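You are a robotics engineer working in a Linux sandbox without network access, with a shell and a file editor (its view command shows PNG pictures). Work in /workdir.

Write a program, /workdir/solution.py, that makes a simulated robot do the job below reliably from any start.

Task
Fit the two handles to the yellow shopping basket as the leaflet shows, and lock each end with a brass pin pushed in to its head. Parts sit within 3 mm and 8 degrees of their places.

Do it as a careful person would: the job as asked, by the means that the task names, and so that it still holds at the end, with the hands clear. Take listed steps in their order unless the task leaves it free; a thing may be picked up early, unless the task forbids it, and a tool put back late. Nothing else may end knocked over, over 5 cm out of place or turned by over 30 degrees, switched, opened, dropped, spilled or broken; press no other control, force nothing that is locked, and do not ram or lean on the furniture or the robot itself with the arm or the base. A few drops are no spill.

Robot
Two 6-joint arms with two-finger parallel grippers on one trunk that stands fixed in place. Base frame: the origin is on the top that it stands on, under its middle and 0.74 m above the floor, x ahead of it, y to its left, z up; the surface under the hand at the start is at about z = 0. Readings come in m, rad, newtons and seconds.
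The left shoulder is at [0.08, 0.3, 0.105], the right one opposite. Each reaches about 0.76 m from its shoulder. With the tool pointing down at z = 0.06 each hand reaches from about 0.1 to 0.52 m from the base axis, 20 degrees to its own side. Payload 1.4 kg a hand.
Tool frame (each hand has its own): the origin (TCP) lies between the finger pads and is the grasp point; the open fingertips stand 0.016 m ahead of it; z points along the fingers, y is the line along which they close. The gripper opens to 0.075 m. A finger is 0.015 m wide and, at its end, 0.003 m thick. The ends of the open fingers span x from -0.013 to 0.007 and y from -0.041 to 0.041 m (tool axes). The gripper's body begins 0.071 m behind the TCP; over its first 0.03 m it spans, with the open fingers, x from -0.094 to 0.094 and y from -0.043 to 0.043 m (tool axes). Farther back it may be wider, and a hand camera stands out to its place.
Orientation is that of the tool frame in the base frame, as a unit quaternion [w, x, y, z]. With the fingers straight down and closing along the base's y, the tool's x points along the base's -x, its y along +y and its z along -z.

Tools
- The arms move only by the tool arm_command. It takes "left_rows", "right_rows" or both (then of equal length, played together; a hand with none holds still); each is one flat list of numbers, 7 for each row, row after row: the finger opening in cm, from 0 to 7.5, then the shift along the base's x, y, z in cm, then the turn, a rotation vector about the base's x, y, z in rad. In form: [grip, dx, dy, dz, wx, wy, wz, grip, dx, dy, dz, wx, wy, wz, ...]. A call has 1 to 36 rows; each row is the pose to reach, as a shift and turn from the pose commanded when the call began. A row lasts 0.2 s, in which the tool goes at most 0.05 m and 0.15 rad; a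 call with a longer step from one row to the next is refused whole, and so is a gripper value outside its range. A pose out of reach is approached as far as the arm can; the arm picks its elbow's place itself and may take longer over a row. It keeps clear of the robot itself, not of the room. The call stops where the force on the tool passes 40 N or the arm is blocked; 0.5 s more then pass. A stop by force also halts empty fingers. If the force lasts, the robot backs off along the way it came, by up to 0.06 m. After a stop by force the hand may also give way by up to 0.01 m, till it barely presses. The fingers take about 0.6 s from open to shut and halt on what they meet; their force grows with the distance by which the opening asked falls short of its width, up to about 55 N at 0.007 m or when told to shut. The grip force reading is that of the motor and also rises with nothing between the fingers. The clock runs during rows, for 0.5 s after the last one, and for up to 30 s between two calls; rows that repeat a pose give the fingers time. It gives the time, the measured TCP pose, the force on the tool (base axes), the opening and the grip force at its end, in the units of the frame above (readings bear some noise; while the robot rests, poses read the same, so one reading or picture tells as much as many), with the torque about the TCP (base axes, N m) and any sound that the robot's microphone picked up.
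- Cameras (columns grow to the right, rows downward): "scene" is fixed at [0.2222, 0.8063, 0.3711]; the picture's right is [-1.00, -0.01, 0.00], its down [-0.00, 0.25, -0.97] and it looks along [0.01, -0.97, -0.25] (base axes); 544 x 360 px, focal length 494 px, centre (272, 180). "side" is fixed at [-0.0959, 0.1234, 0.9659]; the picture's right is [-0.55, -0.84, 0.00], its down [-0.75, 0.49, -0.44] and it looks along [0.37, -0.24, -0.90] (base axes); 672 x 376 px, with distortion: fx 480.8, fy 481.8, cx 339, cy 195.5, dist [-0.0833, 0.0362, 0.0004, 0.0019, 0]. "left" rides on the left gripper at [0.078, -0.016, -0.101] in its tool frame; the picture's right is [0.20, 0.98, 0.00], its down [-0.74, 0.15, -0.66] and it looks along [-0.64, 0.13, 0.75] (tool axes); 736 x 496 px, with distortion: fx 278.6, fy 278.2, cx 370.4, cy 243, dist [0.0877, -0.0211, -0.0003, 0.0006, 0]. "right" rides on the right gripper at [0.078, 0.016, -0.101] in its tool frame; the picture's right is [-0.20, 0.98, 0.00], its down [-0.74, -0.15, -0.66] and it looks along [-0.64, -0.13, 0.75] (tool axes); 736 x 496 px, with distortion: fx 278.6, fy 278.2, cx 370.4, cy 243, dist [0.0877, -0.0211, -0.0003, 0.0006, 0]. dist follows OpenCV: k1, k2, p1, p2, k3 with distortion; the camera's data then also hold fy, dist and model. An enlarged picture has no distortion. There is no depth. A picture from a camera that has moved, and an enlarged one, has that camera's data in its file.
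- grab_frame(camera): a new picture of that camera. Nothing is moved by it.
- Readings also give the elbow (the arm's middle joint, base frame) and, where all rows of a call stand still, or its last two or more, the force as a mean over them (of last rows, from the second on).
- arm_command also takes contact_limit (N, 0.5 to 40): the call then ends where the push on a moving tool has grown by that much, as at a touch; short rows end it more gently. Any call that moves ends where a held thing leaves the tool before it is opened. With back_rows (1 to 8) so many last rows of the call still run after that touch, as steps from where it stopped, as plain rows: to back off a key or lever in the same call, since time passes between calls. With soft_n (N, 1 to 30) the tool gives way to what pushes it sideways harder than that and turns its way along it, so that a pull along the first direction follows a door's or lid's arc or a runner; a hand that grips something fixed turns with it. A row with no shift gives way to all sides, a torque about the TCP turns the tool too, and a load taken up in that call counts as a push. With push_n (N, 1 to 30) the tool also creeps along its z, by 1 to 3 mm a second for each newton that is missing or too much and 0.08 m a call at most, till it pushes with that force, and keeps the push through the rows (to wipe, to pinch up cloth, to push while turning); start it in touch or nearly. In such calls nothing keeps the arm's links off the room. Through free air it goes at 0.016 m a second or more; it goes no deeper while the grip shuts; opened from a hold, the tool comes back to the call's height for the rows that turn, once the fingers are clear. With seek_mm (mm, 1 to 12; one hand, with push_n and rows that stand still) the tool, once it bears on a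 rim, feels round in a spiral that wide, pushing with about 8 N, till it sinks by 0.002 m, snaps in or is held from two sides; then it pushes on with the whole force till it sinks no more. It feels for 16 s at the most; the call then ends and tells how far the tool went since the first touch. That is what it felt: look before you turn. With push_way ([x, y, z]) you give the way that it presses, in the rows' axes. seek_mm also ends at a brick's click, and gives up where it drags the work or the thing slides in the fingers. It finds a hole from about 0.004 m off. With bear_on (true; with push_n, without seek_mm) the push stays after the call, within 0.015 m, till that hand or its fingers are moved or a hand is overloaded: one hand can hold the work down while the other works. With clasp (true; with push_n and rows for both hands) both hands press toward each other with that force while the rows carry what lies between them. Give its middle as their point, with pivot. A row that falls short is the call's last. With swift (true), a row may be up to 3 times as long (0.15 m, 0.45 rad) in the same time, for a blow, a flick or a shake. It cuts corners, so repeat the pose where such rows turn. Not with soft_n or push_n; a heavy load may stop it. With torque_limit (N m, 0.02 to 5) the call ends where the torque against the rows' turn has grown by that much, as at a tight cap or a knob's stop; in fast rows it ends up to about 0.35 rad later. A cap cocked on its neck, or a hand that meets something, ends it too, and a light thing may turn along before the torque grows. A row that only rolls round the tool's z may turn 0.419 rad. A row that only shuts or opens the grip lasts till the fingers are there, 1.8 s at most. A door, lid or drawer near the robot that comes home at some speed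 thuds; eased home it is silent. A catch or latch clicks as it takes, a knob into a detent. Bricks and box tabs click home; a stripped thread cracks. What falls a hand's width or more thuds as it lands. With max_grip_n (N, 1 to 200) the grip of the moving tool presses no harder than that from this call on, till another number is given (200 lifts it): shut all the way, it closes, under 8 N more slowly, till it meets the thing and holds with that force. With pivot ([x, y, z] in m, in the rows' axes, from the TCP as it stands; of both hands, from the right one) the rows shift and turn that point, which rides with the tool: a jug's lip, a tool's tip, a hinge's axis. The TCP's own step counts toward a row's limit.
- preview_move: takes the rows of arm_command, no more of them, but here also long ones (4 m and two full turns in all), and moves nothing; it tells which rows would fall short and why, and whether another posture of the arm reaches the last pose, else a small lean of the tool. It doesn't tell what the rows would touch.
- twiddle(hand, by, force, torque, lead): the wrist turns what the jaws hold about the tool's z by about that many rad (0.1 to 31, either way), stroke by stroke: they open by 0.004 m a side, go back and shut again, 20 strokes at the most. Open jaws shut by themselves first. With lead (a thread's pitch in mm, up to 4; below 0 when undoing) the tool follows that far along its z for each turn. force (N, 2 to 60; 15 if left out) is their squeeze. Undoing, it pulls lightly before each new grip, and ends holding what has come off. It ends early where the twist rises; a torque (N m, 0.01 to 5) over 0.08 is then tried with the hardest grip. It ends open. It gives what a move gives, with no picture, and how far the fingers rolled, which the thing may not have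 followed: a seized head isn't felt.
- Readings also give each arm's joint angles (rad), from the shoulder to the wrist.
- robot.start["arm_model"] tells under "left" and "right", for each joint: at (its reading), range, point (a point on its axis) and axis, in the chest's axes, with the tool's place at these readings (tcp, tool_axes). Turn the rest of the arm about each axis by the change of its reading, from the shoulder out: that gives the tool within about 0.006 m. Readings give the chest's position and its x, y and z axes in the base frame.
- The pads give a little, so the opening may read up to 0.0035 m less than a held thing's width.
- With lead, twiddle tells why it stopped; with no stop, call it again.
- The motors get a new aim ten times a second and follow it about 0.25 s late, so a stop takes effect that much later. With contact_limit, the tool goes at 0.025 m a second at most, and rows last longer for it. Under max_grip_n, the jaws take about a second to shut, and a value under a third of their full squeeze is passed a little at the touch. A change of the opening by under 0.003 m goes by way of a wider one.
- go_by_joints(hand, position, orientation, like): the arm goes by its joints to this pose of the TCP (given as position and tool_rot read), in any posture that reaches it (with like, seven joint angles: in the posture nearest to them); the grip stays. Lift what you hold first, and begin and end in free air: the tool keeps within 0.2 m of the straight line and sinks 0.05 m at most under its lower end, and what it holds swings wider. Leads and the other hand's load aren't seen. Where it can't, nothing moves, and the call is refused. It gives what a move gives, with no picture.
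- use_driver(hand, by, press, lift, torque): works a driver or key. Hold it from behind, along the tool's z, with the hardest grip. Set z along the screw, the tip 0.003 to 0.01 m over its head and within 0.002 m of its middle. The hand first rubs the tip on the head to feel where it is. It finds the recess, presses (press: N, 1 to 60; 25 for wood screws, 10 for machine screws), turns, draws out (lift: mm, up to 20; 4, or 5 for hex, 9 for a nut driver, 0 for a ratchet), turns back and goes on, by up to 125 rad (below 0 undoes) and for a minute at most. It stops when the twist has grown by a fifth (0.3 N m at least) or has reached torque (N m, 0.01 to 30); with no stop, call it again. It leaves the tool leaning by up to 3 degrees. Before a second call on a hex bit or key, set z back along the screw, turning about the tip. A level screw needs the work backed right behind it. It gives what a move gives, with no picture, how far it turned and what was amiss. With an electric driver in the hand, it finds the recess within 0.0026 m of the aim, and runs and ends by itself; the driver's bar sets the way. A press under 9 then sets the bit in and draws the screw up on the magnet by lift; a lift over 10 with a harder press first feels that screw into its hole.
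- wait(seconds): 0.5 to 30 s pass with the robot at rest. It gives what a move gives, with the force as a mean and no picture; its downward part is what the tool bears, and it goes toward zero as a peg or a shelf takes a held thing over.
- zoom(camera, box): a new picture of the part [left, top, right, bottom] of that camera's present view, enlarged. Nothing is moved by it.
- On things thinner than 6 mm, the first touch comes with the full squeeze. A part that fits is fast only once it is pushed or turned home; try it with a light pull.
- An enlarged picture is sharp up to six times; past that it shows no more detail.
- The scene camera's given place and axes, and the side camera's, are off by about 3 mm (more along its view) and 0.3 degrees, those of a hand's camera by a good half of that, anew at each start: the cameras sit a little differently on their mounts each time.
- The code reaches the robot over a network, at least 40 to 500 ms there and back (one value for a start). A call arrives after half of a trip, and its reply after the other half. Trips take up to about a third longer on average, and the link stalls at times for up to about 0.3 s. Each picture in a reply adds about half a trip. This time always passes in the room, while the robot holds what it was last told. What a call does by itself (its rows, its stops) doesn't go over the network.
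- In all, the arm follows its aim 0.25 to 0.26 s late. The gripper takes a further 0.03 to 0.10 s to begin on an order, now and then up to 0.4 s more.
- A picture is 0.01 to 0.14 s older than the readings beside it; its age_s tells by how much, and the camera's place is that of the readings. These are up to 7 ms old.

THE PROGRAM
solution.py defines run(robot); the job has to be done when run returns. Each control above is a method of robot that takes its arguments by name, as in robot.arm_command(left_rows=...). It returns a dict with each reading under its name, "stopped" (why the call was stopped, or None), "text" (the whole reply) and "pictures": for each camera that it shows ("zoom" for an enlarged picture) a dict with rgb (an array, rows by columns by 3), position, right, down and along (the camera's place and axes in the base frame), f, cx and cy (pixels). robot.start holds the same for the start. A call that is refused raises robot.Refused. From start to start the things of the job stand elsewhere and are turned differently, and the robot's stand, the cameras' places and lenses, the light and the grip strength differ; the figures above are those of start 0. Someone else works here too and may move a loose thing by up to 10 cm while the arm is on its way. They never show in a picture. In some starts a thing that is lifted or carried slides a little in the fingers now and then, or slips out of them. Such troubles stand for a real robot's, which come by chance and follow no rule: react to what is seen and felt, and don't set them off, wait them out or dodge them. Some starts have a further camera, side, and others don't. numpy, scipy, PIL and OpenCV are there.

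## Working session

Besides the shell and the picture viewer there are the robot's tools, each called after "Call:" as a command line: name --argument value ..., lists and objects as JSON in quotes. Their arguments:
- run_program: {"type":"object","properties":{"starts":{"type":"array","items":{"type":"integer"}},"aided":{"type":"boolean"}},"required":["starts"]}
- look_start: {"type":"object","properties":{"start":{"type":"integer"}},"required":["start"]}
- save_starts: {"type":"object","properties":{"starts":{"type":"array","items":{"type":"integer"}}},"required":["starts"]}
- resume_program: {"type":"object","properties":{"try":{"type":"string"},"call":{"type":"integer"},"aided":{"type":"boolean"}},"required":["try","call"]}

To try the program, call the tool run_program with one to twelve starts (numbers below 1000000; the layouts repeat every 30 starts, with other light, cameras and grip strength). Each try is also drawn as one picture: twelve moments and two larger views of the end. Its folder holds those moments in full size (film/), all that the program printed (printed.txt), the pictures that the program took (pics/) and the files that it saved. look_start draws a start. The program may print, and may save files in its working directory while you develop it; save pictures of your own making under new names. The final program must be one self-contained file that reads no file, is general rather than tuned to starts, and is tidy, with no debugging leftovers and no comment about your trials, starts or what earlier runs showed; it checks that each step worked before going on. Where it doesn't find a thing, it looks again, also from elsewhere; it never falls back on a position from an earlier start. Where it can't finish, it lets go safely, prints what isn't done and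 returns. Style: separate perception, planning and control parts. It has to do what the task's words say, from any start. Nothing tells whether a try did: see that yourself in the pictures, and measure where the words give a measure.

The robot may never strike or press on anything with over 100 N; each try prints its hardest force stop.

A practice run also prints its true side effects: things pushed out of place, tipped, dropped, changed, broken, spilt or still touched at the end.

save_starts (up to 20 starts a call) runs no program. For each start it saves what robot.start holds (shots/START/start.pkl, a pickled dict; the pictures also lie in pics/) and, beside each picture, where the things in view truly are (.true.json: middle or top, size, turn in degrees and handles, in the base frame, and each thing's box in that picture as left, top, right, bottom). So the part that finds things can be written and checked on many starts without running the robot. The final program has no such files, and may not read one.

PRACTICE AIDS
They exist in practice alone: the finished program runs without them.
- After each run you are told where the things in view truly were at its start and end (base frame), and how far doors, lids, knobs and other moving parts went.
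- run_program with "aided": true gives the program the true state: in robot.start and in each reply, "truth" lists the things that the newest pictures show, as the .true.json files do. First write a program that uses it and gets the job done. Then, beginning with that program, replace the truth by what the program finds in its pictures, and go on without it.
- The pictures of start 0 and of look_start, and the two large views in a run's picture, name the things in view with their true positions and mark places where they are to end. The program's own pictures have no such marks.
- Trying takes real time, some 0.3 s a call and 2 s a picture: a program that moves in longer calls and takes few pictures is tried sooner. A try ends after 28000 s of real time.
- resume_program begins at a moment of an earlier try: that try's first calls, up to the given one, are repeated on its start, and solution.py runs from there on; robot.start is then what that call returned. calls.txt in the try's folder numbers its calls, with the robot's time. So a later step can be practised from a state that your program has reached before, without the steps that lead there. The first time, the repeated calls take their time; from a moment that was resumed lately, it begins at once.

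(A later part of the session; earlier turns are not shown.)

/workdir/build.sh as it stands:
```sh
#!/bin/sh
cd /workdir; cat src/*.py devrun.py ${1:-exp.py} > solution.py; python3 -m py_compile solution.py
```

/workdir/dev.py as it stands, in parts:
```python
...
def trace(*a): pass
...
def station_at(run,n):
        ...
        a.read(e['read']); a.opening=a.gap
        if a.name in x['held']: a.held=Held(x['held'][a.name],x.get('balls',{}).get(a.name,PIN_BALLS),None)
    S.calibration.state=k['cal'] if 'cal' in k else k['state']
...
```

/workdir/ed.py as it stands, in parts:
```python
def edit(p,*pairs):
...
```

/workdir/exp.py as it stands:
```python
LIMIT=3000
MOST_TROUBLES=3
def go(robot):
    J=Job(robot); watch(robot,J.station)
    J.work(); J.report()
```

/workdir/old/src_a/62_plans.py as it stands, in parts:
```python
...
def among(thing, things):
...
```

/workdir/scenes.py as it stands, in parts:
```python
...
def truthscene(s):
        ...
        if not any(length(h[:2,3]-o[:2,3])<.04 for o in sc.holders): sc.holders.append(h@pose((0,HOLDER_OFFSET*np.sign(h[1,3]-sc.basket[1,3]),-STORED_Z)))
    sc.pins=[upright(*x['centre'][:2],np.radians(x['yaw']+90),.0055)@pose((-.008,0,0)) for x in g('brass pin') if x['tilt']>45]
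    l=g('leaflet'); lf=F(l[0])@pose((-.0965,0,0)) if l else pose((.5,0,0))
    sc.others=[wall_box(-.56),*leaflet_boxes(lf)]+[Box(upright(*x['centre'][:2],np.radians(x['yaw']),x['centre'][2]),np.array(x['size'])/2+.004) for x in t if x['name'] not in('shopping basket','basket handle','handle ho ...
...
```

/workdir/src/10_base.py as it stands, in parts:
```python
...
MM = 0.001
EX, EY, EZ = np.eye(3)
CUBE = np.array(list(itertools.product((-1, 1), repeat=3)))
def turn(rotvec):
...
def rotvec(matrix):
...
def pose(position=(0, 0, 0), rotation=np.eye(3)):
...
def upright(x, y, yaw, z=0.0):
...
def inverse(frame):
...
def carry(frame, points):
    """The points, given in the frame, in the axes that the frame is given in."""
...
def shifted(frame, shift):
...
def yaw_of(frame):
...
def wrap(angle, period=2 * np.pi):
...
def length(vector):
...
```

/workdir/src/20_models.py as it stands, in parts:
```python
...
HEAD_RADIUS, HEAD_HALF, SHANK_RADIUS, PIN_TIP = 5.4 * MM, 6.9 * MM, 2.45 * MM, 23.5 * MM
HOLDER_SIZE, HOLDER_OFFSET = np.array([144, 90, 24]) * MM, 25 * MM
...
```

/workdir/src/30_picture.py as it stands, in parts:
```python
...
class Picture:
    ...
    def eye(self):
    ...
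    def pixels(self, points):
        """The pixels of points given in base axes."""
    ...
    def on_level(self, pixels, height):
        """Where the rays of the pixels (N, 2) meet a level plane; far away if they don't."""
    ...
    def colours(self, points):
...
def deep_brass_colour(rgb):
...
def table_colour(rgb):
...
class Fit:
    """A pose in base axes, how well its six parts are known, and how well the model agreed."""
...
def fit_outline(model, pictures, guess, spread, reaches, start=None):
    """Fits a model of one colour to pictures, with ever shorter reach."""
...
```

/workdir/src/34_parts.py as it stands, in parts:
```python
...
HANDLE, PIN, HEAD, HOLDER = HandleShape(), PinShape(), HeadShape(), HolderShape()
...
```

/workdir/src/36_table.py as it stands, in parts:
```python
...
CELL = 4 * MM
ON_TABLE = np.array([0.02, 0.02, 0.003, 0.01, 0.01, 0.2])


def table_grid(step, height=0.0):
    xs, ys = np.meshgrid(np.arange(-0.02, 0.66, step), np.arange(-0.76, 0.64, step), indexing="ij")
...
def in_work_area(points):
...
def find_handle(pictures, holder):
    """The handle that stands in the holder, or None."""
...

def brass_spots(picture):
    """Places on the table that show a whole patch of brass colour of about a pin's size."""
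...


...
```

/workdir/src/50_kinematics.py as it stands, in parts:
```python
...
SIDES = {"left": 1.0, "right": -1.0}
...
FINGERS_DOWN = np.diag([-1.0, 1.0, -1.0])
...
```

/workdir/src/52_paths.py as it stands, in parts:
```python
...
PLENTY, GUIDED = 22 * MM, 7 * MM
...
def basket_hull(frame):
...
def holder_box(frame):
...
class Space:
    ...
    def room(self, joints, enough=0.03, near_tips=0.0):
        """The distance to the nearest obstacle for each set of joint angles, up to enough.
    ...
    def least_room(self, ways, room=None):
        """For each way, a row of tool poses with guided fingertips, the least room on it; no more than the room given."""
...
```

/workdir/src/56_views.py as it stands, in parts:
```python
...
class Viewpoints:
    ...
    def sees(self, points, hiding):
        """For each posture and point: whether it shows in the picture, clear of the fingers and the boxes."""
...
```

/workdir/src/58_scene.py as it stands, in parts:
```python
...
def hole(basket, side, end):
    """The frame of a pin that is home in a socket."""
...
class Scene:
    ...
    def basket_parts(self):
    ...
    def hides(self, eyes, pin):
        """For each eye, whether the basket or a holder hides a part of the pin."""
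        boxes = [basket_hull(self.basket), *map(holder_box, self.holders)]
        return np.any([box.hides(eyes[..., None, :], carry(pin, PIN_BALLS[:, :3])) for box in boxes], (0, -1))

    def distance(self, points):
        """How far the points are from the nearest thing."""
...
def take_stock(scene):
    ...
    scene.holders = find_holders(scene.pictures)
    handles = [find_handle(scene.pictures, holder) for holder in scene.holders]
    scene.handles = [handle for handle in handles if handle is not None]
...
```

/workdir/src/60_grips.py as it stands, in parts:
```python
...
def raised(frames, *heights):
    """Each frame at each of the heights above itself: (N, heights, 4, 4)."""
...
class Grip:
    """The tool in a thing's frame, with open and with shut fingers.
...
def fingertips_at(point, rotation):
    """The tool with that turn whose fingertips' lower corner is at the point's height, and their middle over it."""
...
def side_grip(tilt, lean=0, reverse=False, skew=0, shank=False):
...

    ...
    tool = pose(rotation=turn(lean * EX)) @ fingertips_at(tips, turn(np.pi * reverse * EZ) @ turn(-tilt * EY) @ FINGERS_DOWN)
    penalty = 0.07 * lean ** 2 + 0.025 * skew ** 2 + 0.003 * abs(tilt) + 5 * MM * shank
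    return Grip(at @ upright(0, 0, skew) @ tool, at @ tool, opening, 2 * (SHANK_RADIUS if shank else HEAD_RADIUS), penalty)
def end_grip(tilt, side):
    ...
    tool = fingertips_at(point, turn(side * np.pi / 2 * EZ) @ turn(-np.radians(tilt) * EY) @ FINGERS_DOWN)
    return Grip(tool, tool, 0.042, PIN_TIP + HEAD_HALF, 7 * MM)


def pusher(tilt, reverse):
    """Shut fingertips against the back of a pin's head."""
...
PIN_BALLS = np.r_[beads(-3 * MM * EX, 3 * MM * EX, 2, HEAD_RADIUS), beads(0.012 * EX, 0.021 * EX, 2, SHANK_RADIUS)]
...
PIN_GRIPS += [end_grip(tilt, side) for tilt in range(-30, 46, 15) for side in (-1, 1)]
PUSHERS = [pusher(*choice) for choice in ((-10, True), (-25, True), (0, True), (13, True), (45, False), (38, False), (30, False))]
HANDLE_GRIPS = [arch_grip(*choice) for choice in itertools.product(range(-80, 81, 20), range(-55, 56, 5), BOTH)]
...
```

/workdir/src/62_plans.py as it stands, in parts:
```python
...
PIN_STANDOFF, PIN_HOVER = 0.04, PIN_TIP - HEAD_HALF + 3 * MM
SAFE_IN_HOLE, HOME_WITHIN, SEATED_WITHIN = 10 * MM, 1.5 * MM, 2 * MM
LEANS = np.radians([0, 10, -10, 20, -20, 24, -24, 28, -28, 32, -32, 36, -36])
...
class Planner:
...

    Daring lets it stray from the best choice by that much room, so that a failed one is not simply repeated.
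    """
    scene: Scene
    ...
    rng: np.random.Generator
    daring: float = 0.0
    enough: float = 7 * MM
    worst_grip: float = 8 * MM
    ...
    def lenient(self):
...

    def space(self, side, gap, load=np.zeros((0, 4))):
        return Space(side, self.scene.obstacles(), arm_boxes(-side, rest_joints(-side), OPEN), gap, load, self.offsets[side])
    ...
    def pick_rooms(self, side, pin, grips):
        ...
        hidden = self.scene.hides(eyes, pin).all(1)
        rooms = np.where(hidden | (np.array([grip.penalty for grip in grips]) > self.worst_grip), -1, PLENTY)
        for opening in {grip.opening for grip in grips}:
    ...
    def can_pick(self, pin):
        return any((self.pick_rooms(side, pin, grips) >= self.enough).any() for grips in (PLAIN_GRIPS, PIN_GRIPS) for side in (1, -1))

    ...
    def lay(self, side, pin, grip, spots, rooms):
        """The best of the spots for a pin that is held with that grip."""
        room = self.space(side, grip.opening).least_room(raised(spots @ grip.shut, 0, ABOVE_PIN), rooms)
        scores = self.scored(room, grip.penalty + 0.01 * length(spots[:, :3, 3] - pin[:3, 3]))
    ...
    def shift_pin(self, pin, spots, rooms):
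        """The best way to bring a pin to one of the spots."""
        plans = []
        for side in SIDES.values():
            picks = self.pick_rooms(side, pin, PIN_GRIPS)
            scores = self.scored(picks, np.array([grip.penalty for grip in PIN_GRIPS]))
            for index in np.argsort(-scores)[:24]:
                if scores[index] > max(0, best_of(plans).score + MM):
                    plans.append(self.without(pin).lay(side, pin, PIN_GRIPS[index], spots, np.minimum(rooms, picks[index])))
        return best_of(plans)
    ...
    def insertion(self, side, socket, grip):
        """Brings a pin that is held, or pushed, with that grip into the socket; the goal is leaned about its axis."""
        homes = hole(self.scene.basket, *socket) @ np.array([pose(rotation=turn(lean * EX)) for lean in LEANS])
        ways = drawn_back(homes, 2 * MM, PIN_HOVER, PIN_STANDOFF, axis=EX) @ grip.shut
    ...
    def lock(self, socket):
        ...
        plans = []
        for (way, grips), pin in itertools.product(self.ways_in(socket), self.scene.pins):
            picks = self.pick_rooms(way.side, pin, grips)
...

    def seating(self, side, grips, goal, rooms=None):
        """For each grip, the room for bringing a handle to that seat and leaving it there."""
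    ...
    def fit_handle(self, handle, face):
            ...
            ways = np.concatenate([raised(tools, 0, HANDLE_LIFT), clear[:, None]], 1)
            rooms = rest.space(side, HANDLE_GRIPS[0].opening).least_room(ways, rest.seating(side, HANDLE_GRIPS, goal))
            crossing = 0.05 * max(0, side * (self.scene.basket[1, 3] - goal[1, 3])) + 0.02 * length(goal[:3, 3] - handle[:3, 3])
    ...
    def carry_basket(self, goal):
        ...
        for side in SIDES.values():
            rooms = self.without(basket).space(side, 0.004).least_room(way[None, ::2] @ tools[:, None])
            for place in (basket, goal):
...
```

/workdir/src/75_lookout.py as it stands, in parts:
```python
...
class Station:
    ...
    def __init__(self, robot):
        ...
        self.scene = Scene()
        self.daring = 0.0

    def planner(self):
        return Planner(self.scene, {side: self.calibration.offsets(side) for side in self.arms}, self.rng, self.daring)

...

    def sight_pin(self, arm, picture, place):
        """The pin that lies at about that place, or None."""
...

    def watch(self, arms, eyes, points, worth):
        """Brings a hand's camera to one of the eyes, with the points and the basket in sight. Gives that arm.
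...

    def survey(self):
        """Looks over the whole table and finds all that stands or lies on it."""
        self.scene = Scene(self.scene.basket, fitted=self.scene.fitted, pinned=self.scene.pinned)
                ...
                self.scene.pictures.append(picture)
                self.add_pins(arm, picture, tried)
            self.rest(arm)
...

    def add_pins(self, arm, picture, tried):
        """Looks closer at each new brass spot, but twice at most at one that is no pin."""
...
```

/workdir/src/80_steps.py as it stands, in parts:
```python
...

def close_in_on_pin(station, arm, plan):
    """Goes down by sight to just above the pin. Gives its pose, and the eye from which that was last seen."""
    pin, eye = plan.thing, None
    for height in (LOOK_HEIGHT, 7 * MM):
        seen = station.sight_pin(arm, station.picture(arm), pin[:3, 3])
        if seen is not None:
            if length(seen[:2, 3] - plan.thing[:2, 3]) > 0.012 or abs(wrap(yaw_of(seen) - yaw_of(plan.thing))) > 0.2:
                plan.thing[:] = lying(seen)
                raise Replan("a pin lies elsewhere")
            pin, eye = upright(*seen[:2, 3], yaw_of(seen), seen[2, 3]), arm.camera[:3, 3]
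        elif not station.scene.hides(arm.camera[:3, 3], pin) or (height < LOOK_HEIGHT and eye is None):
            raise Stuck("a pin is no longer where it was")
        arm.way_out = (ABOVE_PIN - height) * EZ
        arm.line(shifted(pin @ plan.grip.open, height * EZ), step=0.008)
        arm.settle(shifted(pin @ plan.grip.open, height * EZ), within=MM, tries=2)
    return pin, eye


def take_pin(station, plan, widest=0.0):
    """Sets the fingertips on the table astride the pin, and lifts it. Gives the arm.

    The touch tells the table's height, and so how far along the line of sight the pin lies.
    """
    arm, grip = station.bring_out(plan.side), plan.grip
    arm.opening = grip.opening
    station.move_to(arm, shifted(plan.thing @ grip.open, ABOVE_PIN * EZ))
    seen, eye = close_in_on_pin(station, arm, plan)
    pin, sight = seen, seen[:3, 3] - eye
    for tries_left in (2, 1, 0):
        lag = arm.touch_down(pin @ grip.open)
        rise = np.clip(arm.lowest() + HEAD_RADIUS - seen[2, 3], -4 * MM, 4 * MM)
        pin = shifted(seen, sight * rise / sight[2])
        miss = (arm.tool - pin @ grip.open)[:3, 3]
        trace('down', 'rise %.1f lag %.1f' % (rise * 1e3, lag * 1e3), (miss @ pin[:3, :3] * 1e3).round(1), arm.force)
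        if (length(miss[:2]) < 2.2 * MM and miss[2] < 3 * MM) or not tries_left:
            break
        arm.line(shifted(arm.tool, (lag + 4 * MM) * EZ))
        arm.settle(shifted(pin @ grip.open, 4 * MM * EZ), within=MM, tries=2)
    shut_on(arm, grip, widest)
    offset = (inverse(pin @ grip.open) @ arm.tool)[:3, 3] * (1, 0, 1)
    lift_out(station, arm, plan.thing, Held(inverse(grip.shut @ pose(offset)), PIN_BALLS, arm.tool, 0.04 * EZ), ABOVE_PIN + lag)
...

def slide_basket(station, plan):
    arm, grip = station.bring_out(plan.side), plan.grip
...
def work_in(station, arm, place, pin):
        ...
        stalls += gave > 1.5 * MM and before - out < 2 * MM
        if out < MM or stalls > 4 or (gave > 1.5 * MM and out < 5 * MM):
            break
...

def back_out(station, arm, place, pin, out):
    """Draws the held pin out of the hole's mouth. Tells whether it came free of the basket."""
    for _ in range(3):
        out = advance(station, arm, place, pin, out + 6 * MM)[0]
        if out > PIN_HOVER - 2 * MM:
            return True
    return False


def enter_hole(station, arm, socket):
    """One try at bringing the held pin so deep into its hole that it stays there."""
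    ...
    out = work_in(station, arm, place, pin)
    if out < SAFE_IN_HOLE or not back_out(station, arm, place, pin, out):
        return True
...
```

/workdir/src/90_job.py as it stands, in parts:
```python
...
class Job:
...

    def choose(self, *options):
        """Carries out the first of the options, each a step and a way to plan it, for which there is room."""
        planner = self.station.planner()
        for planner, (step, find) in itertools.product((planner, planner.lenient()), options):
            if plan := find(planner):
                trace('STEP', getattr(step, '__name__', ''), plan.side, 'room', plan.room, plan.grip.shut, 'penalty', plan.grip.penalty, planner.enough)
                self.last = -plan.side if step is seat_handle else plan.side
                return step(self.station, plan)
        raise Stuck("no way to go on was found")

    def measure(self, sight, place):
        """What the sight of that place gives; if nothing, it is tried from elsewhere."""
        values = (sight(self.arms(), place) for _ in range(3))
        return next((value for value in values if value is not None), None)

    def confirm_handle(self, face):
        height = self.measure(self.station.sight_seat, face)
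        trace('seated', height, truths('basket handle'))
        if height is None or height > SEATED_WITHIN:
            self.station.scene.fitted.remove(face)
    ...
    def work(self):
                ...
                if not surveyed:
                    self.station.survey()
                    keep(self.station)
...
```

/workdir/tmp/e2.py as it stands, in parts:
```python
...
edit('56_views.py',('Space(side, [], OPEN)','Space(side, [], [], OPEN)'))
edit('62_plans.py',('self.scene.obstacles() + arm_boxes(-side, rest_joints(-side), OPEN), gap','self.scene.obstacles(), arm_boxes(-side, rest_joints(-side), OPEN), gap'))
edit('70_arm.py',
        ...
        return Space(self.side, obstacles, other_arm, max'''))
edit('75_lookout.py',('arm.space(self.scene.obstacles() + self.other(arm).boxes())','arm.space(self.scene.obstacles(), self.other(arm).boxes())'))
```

```bash
cd /workdir && cp -r src old/src_e && cat > tmp/e1.py <<'E'
from ed import edit
edit('36_table.py',
(('def brass_spots(picture):',None),'''def brass_spots(picture, whole):
    """Places on the table that show a patch of brass colour of about a pin's size, with at least that share of its edge."""
    brass = ((deep_brass_colour(picture.rgb) > 0.5) & (picture.free > 0)).astype(np.uint8)
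    _, _, stats, middles = cv2.connectedComponentsWithStats(cv2.morphologyEx(brass, cv2.MORPH_CLOSE, np.ones((5, 5))))
    places = picture.on_level(middles, HEAD_RADIUS)
    areas = stats[:, cv2.CC_STAT_AREA] * ((places - picture.eye) @ picture.camera[:3, 2] / picture.focal[0]) ** 2
    places = places[(areas > 25 * MM ** 2) & (areas < 700 * MM ** 2) & in_work_area(places)]
    ring = np.array([(np.cos(angle), np.sin(angle), 0) for angle in np.arange(0, 6.28, 0.2)])
    return [place for place in places if picture.sees(place + 0.014 * ring).mean() >= whole
            and table_colour(picture.colours(place + 0.024 * ring)).mean() > 0.3 * whole]


def brass_patch(picture, place):
    """The pixels of the brass patch that an enlarged picture shows nearest to the place."""
    brass = ((deep_brass_colour(cv2.GaussianBlur(picture.rgb, (0, 0), 1.5)) > 0.5) & (picture.free > 0)).astype(np.uint8)
    scale = picture.focal[0] / length(place - picture.eye)
    _, labels, stats, middles = cv2.connectedComponentsWithStats(cv2.dilate(brass, np.ones((int(3 * MM * scale) | 1,) * 2)))
    misses = np.where(stats[:, cv2.CC_STAT_AREA] > (8 * MM * scale) ** 2, length(middles - picture.pixels(place)), np.inf)
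    misses[0] = 0.025 * scale
    return np.argwhere((labels == misses.argmin()) & (brass > 0))[:, ::-1]


def fit_lying_pin(picture, patch, expected=()):
    """The best fit of a lying pin to the patch. One with an expected yaw is preferred."""
    points = picture.on_level(patch, HEAD_RADIUS)
    middle = points.mean(0)
    along = np.linalg.svd(points - middle, full_matrices=False)[2][0]
    yaws = np.arctan2(along[1], along[0]) + np.array([0, np.pi, 0.5, -0.5, np.pi + 0.5, np.pi - 0.5])
    spread = np.array([0.01, 0.01, 0.002, 0.001, 0.01, 0.5])
    fits = [fit_outline(PIN, [picture], upright(*middle[:2], yaw, HEAD_RADIUS) @ pose(-3 * MM * EX), spread, PIN_REACHES)
            for yaw in (*yaws, *expected)]
    return max(fits, key=lambda fit: fit.edges * (1 + 0.15 * any(abs(wrap(yaw_of(fit.frame) - yaw)) < 0.2 for yaw in expected)))


def fit_hanging_pin(picture, patch):
    """The fit to the patch of a pin that hangs by its head on a holder's edge."""
    guess = pose(picture.on_level(patch, HANGING_Z).mean(0), TIP_DOWN)
    return fit_outline(HEAD, [picture], guess, np.array([0.002, 0.01, 0.01, 0.001, 0.05, 0.05]), PIN_REACHES)


def fit_any_pin(picture, patch):
    fit = fit_lying_pin(picture, patch)
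    return fit if fit.likeness > 0.85 else max(fit, fit_hanging_pin(picture, patch), key=lambda fit: fit.likeness)


def is_pin(fit):
    return fit.likeness > 0.55 and fit.edges >= (25 if hangs(fit.frame) else 45)


def hangs(pin):
    return pin[2, 0] < -0.7


def squared(pin):
    """The pin, exactly level or upright."""
    return pose(pin[:3, 3], TIP_DOWN if hangs(pin) else turn(yaw_of(pin) * EZ))


def at_rest(pin):
    """The pin, exactly level or upright and at its proper height."""
    return shifted(squared(pin), ((HANGING_Z if hangs(pin) else HEAD_RADIUS) - pin[2, 3]) * EZ)
'''),
('''0.01, 0.01, 0.2])
''','''0.01, 0.01, 0.2])
PIN_REACHES = MM * np.array([6, 4, 3, 2, 1, 0.6])
HANGING_Z, TIP_DOWN = HOLDER_SIZE[2] + HEAD_HALF, turn(np.pi / 2 * EY)
'''))
edit('58_scene.py',
('''    handles = [find_handle(''','''    scene.pins = [pin for pin in scene.pins
                  if not hangs(pin) or any(holder_box(holder).distance(pin[:3, 3]) < 0.016 for holder in scene.holders)]
    handles = [find_handle('''),
('''        boxes = [basket_hull(self.basket), *map(holder_box, self.holders)]
        return np.any([box.hides(eyes[..., None, :], carry(pin, PIN_BALLS[:, :3])) for box in boxes], (0, -1))''',
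'''        boxes = [basket_hull(self.basket), *map(holder_box, self.holders)]
        points = carry(pin, PIN_BALLS[:1 if hangs(pin) else None, :3])
        return np.any([box.hides(eyes[..., None, :], points) for box in boxes], (0, -1))'''))
edit('60_grips.py',
('''def pusher(''','''def top_grip(yaw, tilt):
    """On the head of a pin that hangs upright; angles in degrees."""
    rotation = turn(np.radians(yaw) * EZ) @ turn(-np.radians(tilt) * EY) @ FINGERS_DOWN
    tool = pose(rotation=TIP_DOWN.T) @ fingertips_at(-2.5 * MM * EZ, rotation)
    return Grip(tool, tool, 0.026, 2 * HEAD_RADIUS, 0.1 * MM * abs(tilt))


def release(pin):
    """How the pin is let go, in the frame of where it is to lie: one that hung is stood aslant on its tip and topples."""
    return pose(PIN_TIP * EX - HEAD_RADIUS * EZ, turn(1.2 * EY)) @ pose(-PIN_TIP * EX) if hangs(pin) else np.eye(4)


def pusher('''),
('''PUSHERS =''','''TOP_GRIPS = [top_grip(*choice) for choice in itertools.product(range(0, 360, 15), (0, -15, 15, 30))]
PUSHERS ='''),
('0.003 * abs(tilt) + 5 * MM * shank','0.003 * abs(tilt) + 5 * MM * shank + 3 * MM * (tilt > 0.7)'),
("return Grip(tool, tool, 0.042, PIN_TIP + HEAD_HALF, 7 * MM)","return Grip(tool, tool, 0.042, PIN_TIP + HEAD_HALF, (7 + 0.02 * abs(tilt)) * MM)"))
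edit('62_plans.py',
('''    Daring lets it stray from the best choice by that much room, so that a failed one is not simply repeated.
''','''    So that a failed choice is not simply repeated, it shuns the tool poses at which a hand has failed, and daring lets
    it stray from the best choice by that much room.
'''),
('''    daring: float = 0.0
''','''    failed: list = field(default_factory=list)
    daring: float = 0.0
'''),
('''    def space(self, side, gap, load''','''    def untried(self, side, tools):
        """Plenty of room for each tool pose, but none for one like those at which that hand has failed."""
        rooms = np.full(len(tools), PLENTY)
        for failed in (tool for hand, tool in self.failed if hand == side):
            rooms[(length((tools - failed)[:, :3, 3]) < 0.012) & (length(rotvec(tools @ inverse(failed))) < 0.25)] = -1
        return rooms

    def space(self, side, gap, load'''),
('> self.worst_grip), -1, PLENTY)','> self.worst_grip), -1, self.untried(side, ways[:, 0]))'),
('''        return any((self.pick_rooms(side, pin, grips) >= self.enough).any() for grips in (PLAIN_GRIPS, PIN_GRIPS) for side in (1, -1))''',
'''        choices = [TOP_GRIPS] if hangs(pin) else [PLAIN_GRIPS, PIN_GRIPS]
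        return any((self.pick_rooms(side, pin, grips) >= self.enough).any() for grips in choices for side in SIDES.values())'''),
('least_room(raised(spots @ grip.shut, 0, ABOVE_PIN), rooms)','least_room(raised(spots @ release(pin) @ grip.shut, 0, ABOVE_PIN), rooms)'),
('''        plans = []
        for side in SIDES.values():
            picks = self.pick_rooms(side, pin, PIN_GRIPS)
            scores = self.scored(picks, np.array([grip.penalty for grip in PIN_GRIPS]))''','''        plans, grips = [], TOP_GRIPS if hangs(pin) else PIN_GRIPS
        for side in SIDES.values():
            picks = self.pick_rooms(side, pin, grips)
            scores = self.scored(picks, np.array([grip.penalty for grip in grips]))'''),
('lay(side, pin, PIN_GRIPS[index]','lay(side, pin, grips[index]'),
('''        homes = hole(self.scene.basket, *socket) @ np.array([pose(rotation=turn(lean * EX)) for lean in LEANS])''',
'''        own_lean = np.arctan(grip.shut[2, 1] / grip.shut[1, 1])
        homes = hole(self.scene.basket, *socket) @ np.array([pose(rotation=turn(lean * EX)) for lean in LEANS - own_lean])'''),
('itertools.product(self.ways_in(socket), self.scene.pins):','itertools.product(self.ways_in(socket), itertools.filterfalse(hangs, self.scene.pins)):'),
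('rest.seating(side, HANDLE_GRIPS, goal))','rest.seating(side, HANDLE_GRIPS, goal, self.untried(side, tools)))'),
('goal, rooms=None):','goal, rooms):'),
('least_room(way[None, ::2] @ tools[:, None])','least_room(way[None, ::2] @ tools[:, None], self.untried(side, basket @ tools))'))
edit('75_lookout.py',
('''        self.daring = 0.0
''','''        self.failed, self.daring = [], 0.0
'''),
('self.rng, self.daring)','self.rng, self.failed, self.daring)'),
(('    def sight_pin(self','    def watch(self'),'''    def brass_at(self, arm, picture, place):
        """An enlarged picture of the place, and the pixels of the brass patch there."""
        zoom = arm.zoom(picture, place + 0.028 * CUBE).among([*self.scene.basket_parts(), *map(holder_box, self.scene.holders)])
        return zoom, brass_patch(zoom, place)

    def sight_pin(self, arm, guess):
        """The fit of a pin at about that pose; None if no brass shows there."""
        zoom, patch = self.brass_at(arm, self.picture(arm), guess[:3, 3])
        if not len(patch):
            return None
        fit = fit_hanging_pin(zoom, patch) if hangs(guess) else fit_lying_pin(zoom, patch, [yaw_of(guess)])
        trace('pin', '%.2f' % fit.likeness, fit.edges, fit.frame)
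        return fit

'''),
('''    def survey(self):
        """Looks over the whole table and finds all that stands or lies on it."""''','''    def survey(self, thorough):
        """Looks over the whole table and finds all that stands or lies on it; if thorough, also pins that are half hidden."""'''),
('self.add_pins(arm, picture, tried)','self.add_pins(arm, picture, brass_spots(picture, 0.5 if thorough else 1), tried)'),
(('    def add_pins(',None),'''    def add_pins(self, arm, picture, spots, tried):
        """Looks closer at each new brass spot, but twice at most at one that is no pin."""
        for place in spots:
            known = any(length(picture.pixels(place) - picture.pixels(pin[:3, 3])) < 0.02 * picture.focal[0] / length(place - picture.eye)
                        for pin in self.scene.pins)
            if not known and sum(length(place - other) < 0.02 for other in tried) < 2:
                tried.append(place)
                zoom, patch = self.brass_at(arm, picture, place)
                fit = fit_any_pin(zoom, patch) if len(patch) else Fit(np.eye(4))
                trace('spot', '%.2f' % fit.likeness, fit.edges, fit.frame)
                if is_pin(fit) and all(length((fit.frame - other)[:3, 3]) > 0.012 for other in self.scene.pins):
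                    self.scene.pins.append(at_rest(fit.frame))
'''))
edit('80_steps.py',
(('def close_in_on_pin(','def slide_basket('),'''def close_in_on_pin(station, arm, plan):
    """Goes down by sight to just above the pin. Gives its pose, and the line of sight along which that was last seen."""
    pin, sight = plan.thing, -EZ
    for height in (LOOK_HEIGHT, 7 * MM):
        fit = station.sight_pin(arm, pin)
        if fit is None and not station.scene.hides(arm.camera[:3, 3], pin):
            raise Stuck("a pin is no longer where it was")
        if fit is not None and is_pin(fit):
            pin, sight = squared(fit.frame), (fit.frame - arm.camera)[:3, 3]
            if length((pin - plan.thing)[:2, 3]) > 0.012 or length(rotvec(inverse(pin) @ plan.thing)) > 0.2:
                plan.thing[:] = at_rest(pin)
                raise Replan("a pin lies elsewhere")
        arm.way_out = (ABOVE_PIN - height) * EZ
        arm.line(shifted(pin @ plan.grip.open, height * EZ), step=0.008)
        arm.settle(shifted(pin @ plan.grip.open, height * EZ), within=MM, tries=2)
    return pin, sight


def straddle_pin(arm, grip, seen, sight):
    """Sets the fingertips on the table astride a lying pin. Gives its pose, and how far the tool lags behind its orders.

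    The touch tells the table's height, and so how far along the line of sight the pin lies.
    """
    pin = seen
    for tries_left in (2, 1, 0):
        lag = arm.touch_down(pin @ grip.open)
        rise = np.clip(arm.lowest() + HEAD_RADIUS - seen[2, 3], -4 * MM, 4 * MM)
        pin = shifted(seen, sight * rise / sight[2])
        miss = (arm.tool - pin @ grip.open)[:3, 3]
        trace('down', 'rise %.1f lag %.1f' % (rise * 1e3, lag * 1e3), (miss @ pin[:3, :3] * 1e3).round(1), arm.force)
        if (length(miss[:2]) < 2.2 * MM and miss[2] < 3 * MM) or not tries_left:
            return pin, lag
        arm.line(shifted(arm.tool, (lag + 4 * MM) * EZ))
        arm.settle(shifted(pin @ grip.open, 4 * MM * EZ), within=MM, tries=2)


def take_pin(station, plan, widest=0.0):
    """Picks the pin up. Gives the arm."""
    arm, grip, lag = station.bring_out(plan.side), plan.grip, 0.0
    arm.opening = grip.opening
    station.move_to(arm, shifted(plan.thing @ grip.open, ABOVE_PIN * EZ))
    pin, sight = close_in_on_pin(station, arm, plan)
    if hangs(pin):
        arm.settle(pin @ grip.open, within=MM, tries=2)
    else:
        pin, lag = straddle_pin(arm, grip, pin, sight)
    shut_on(arm, grip, widest)
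    offset = (inverse(pin @ grip.open) @ arm.tool)[:3, 3] * (1, 0, 1)
    lift_out(station, arm, plan.thing, Held(inverse(grip.shut @ pose(offset)), PIN_BALLS, arm.tool, 0.04 * EZ), ABOVE_PIN + lag)
    return arm


def shift_pin(station, plan):
    arm = take_pin(station, plan, widest=0.019)
    set_down(station, arm, plan.goal @ release(plan.thing) @ inverse(arm.held.frame))
    station.scene.pins.append(plan.goal)
    fit = station.sight_pin(arm, plan.goal)
    if fit is not None and is_pin(fit):
        plan.goal[:] = at_rest(fit.frame)


'''),
('''        if out < MM or stalls > 4 or (gave > 1.5 * MM and out < 5 * MM):''','''        if out < MM or stalls > (1 if out < SAFE_IN_HOLE else 4) or (gave > 1.5 * MM and out < 5 * MM):'''),
(('def back_out(','def enter_hole('),'''def back_out(station, arm, place, pin, out):
    """Draws the held pin out of the hole's mouth. Gives how far out it is then."""
    for _ in range(5):
        out = advance(station, arm, place, pin, out + 6 * MM)[0]
        if out > PIN_HOVER - 2 * MM:
            break
    return out


'''),
('if out < SAFE_IN_HOLE or not back_out(station, arm, place, pin, out):','if out < SAFE_IN_HOLE or back_out(station, arm, place, pin, out) < SAFE_IN_HOLE + 2 * MM:'))
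edit('62_plans.py',('SEATED_WITHIN = 10 * MM','SEATED_WITHIN = 11 * MM'))
edit('90_job.py',
(('    def choose(','    def measure('),'''    def choose(self, *options):
        """Carries out the first of the options, each a step and a way to plan it, for which there is room."""
        planner = self.station.planner()
        planners = [planner, planner.lenient()] + [replace(planner.lenient(), failed=[])] * bool(planner.failed)
        for planner, (step, find) in itertools.product(planners, options):
            if plan := find(planner):
                trace('STEP', getattr(step, '__name__', ''), plan.side, 'room', plan.room, plan.grip.shut, 'penalty', plan.grip.penalty, planner.enough)
                return self.carry_out(step, plan)
        raise Stuck("no way to go on was found")

    def carry_out(self, step, plan):
        """A grip counts as failed unless its step comes to an end."""
        self.last = -plan.side if step is seat_handle else plan.side
        failed = self.station.failed
        self.station.failed = failed if plan.thing is None else [*failed, (plan.side, plan.thing @ plan.grip.open)]
        step(self.station, plan)
        self.station.failed = failed

'''),
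('self.station.survey()','self.station.survey(thorough=troubles > 0)'))
E
cat ed.py; PYTHONPATH=. python tmp/e1.py; grep -n "lying(" src/*.py *.py | grep -v solution; cat tmp/sp0.txt | tail -8
```

```text
def edit(p,*pairs):
    p='/workdir/src/'+p; s=open(p).read()
    for a,b in pairs:
        if isinstance(a,tuple):
            i=s.index(a[0]); j=s.index(a[1],i+1) if a[1] else len(s); s=s[:i]+b+s[j:]
        else:
            assert s.count(a)==1,(p,a,s.count(a)); s=s.replace(a,b)
    open(p,'w').write(s)
6 HL(p2,22) HR(p2,22) PL(f0.7,7) PL(f3.5,8) PR(f3.8,9) BL[15, 0, 0] PR(f3.6,8) 19s
8 HL(p7,21) HR(p4,22) sR(p0) PL(f1.0,20) sR(p0) PL(f1.0,20) BR[0, -30, 0] sL(p8) PL(f0.0,14) sL(p7) PR(f3.0,15) 46s
10 HL(p2,22) HR(p2,22) PR(f0.3,20) PL(f0.2,15) PR(f0.3,10) BL[0, 0, -6] sR(p2) PL(f3.0,15) 13s
12 HL(p6,22) HR(p2,22) PR(f0.0,20) sR(p8) PL(f4.0,13) PR(f1.7,8) 8s
14 HL(p1,22) HR(p1,22) sR(p0) PR(f2.0,13) BR[15, 0, -6] PL(f3.0,15) PL(f0.8,19) !sR(p7) PR(f1.0,19) 125s
16 HR(p3,17) HR(p3,21) PR(f0.1,20) PL(f3.0,15) PR(f3.0,9) sR(p3) PR(f1.0,11) 7s
18 HL(p2,22) HR(p2,22) PR(f2.0,13) sL(p7) PL(f1.0,20) BL[15, 0, 0] sL(p2) PL(f0.1,20) !sL(p7) PR(f4.6,11) 38s
20 HL(p2,22) HR(p2,22) PR(f2.0,13) PL(f4.0,8) PL(f2.7,13) sR(p7) PR(f3.6,15) 7s
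```

```bash
cd /workdir && python - <<'E'
s=open('scenes.py').read()
s=s.replace("for x in g('brass pin') if x['tilt']>45]\n","for x in g('brass pin') if x['tilt']>45]+[pose((*x['centre'][:2],HANGING_Z),TIP_DOWN) for x in g('brass pin') if x['tilt']<45]\n")
open('scenes.py','w').write(s)
s=open('dev.py').read()
s=s.replace("PIN_BALLS),None)","PIN_BALLS),a.tool,0.04*EZ)")
open('dev.py','w').write(s)
E
sed -i 's/MOST_TROUBLES=3/MOST_TROUBLES=5/' exp.py; ./build.sh; python simplan.py "[12,3,5]"; cat tmp/sp0.txt | tail -4
```

```text
12 HL(p6,22) HR(p2,22) PR(f0.0,20) sL(p0) PL(f3.0,15) PR(f1.7,8) sR(p2) PR(f1.0,20) 7s
3 HL(p2,22) HR(p2,22) PL(f3.0,15) BR[15, 15, 0] sR(p5) PL(f1.0,20) sR(p8) PL(f0.0,15) !sL(p8) PR(f1.0,9) 39s
5 HL(p2,22) HR(p2,22) PL(f0.2,16) PR(f2.5,13) sL(p7) PL(f0.0,20) sL(p3) PR(f3.0,15) 9s
22 HL(p2,22) HR(p2,22) PR(f1.6,20) PR(f1.1,20) PR(f2.4,9) BR[-15, 0, 12] sR(p7) PL(f2.0,13) 10s
24 HL(p2,22) HR(p7,22) PR(f0.0,20) PR(f1.0,20) PL(f1.1,14) BR[0, 0, 20] PL(f0.2,12) 20s
26 HL(p1,22) HR(p2,22) PL(f1.0,20) BR[0, 0, -12] sR(p1) PL(f3.0,15) PR(f0.0,20) !sR(p2) PR(f1.6,20) 22s
28 HR(p2,22) HR(p6,20) PR(f1.0,20) PR(f0.0,16) PR(f4.6,11) PL(f2.2,11) 7s
```

```bash
cd /workdir && (timeout 1500 python simplan.py "range(1,30,2)" > tmp/sp1.txt 2>&1 &)
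```

```text
(no output)
```

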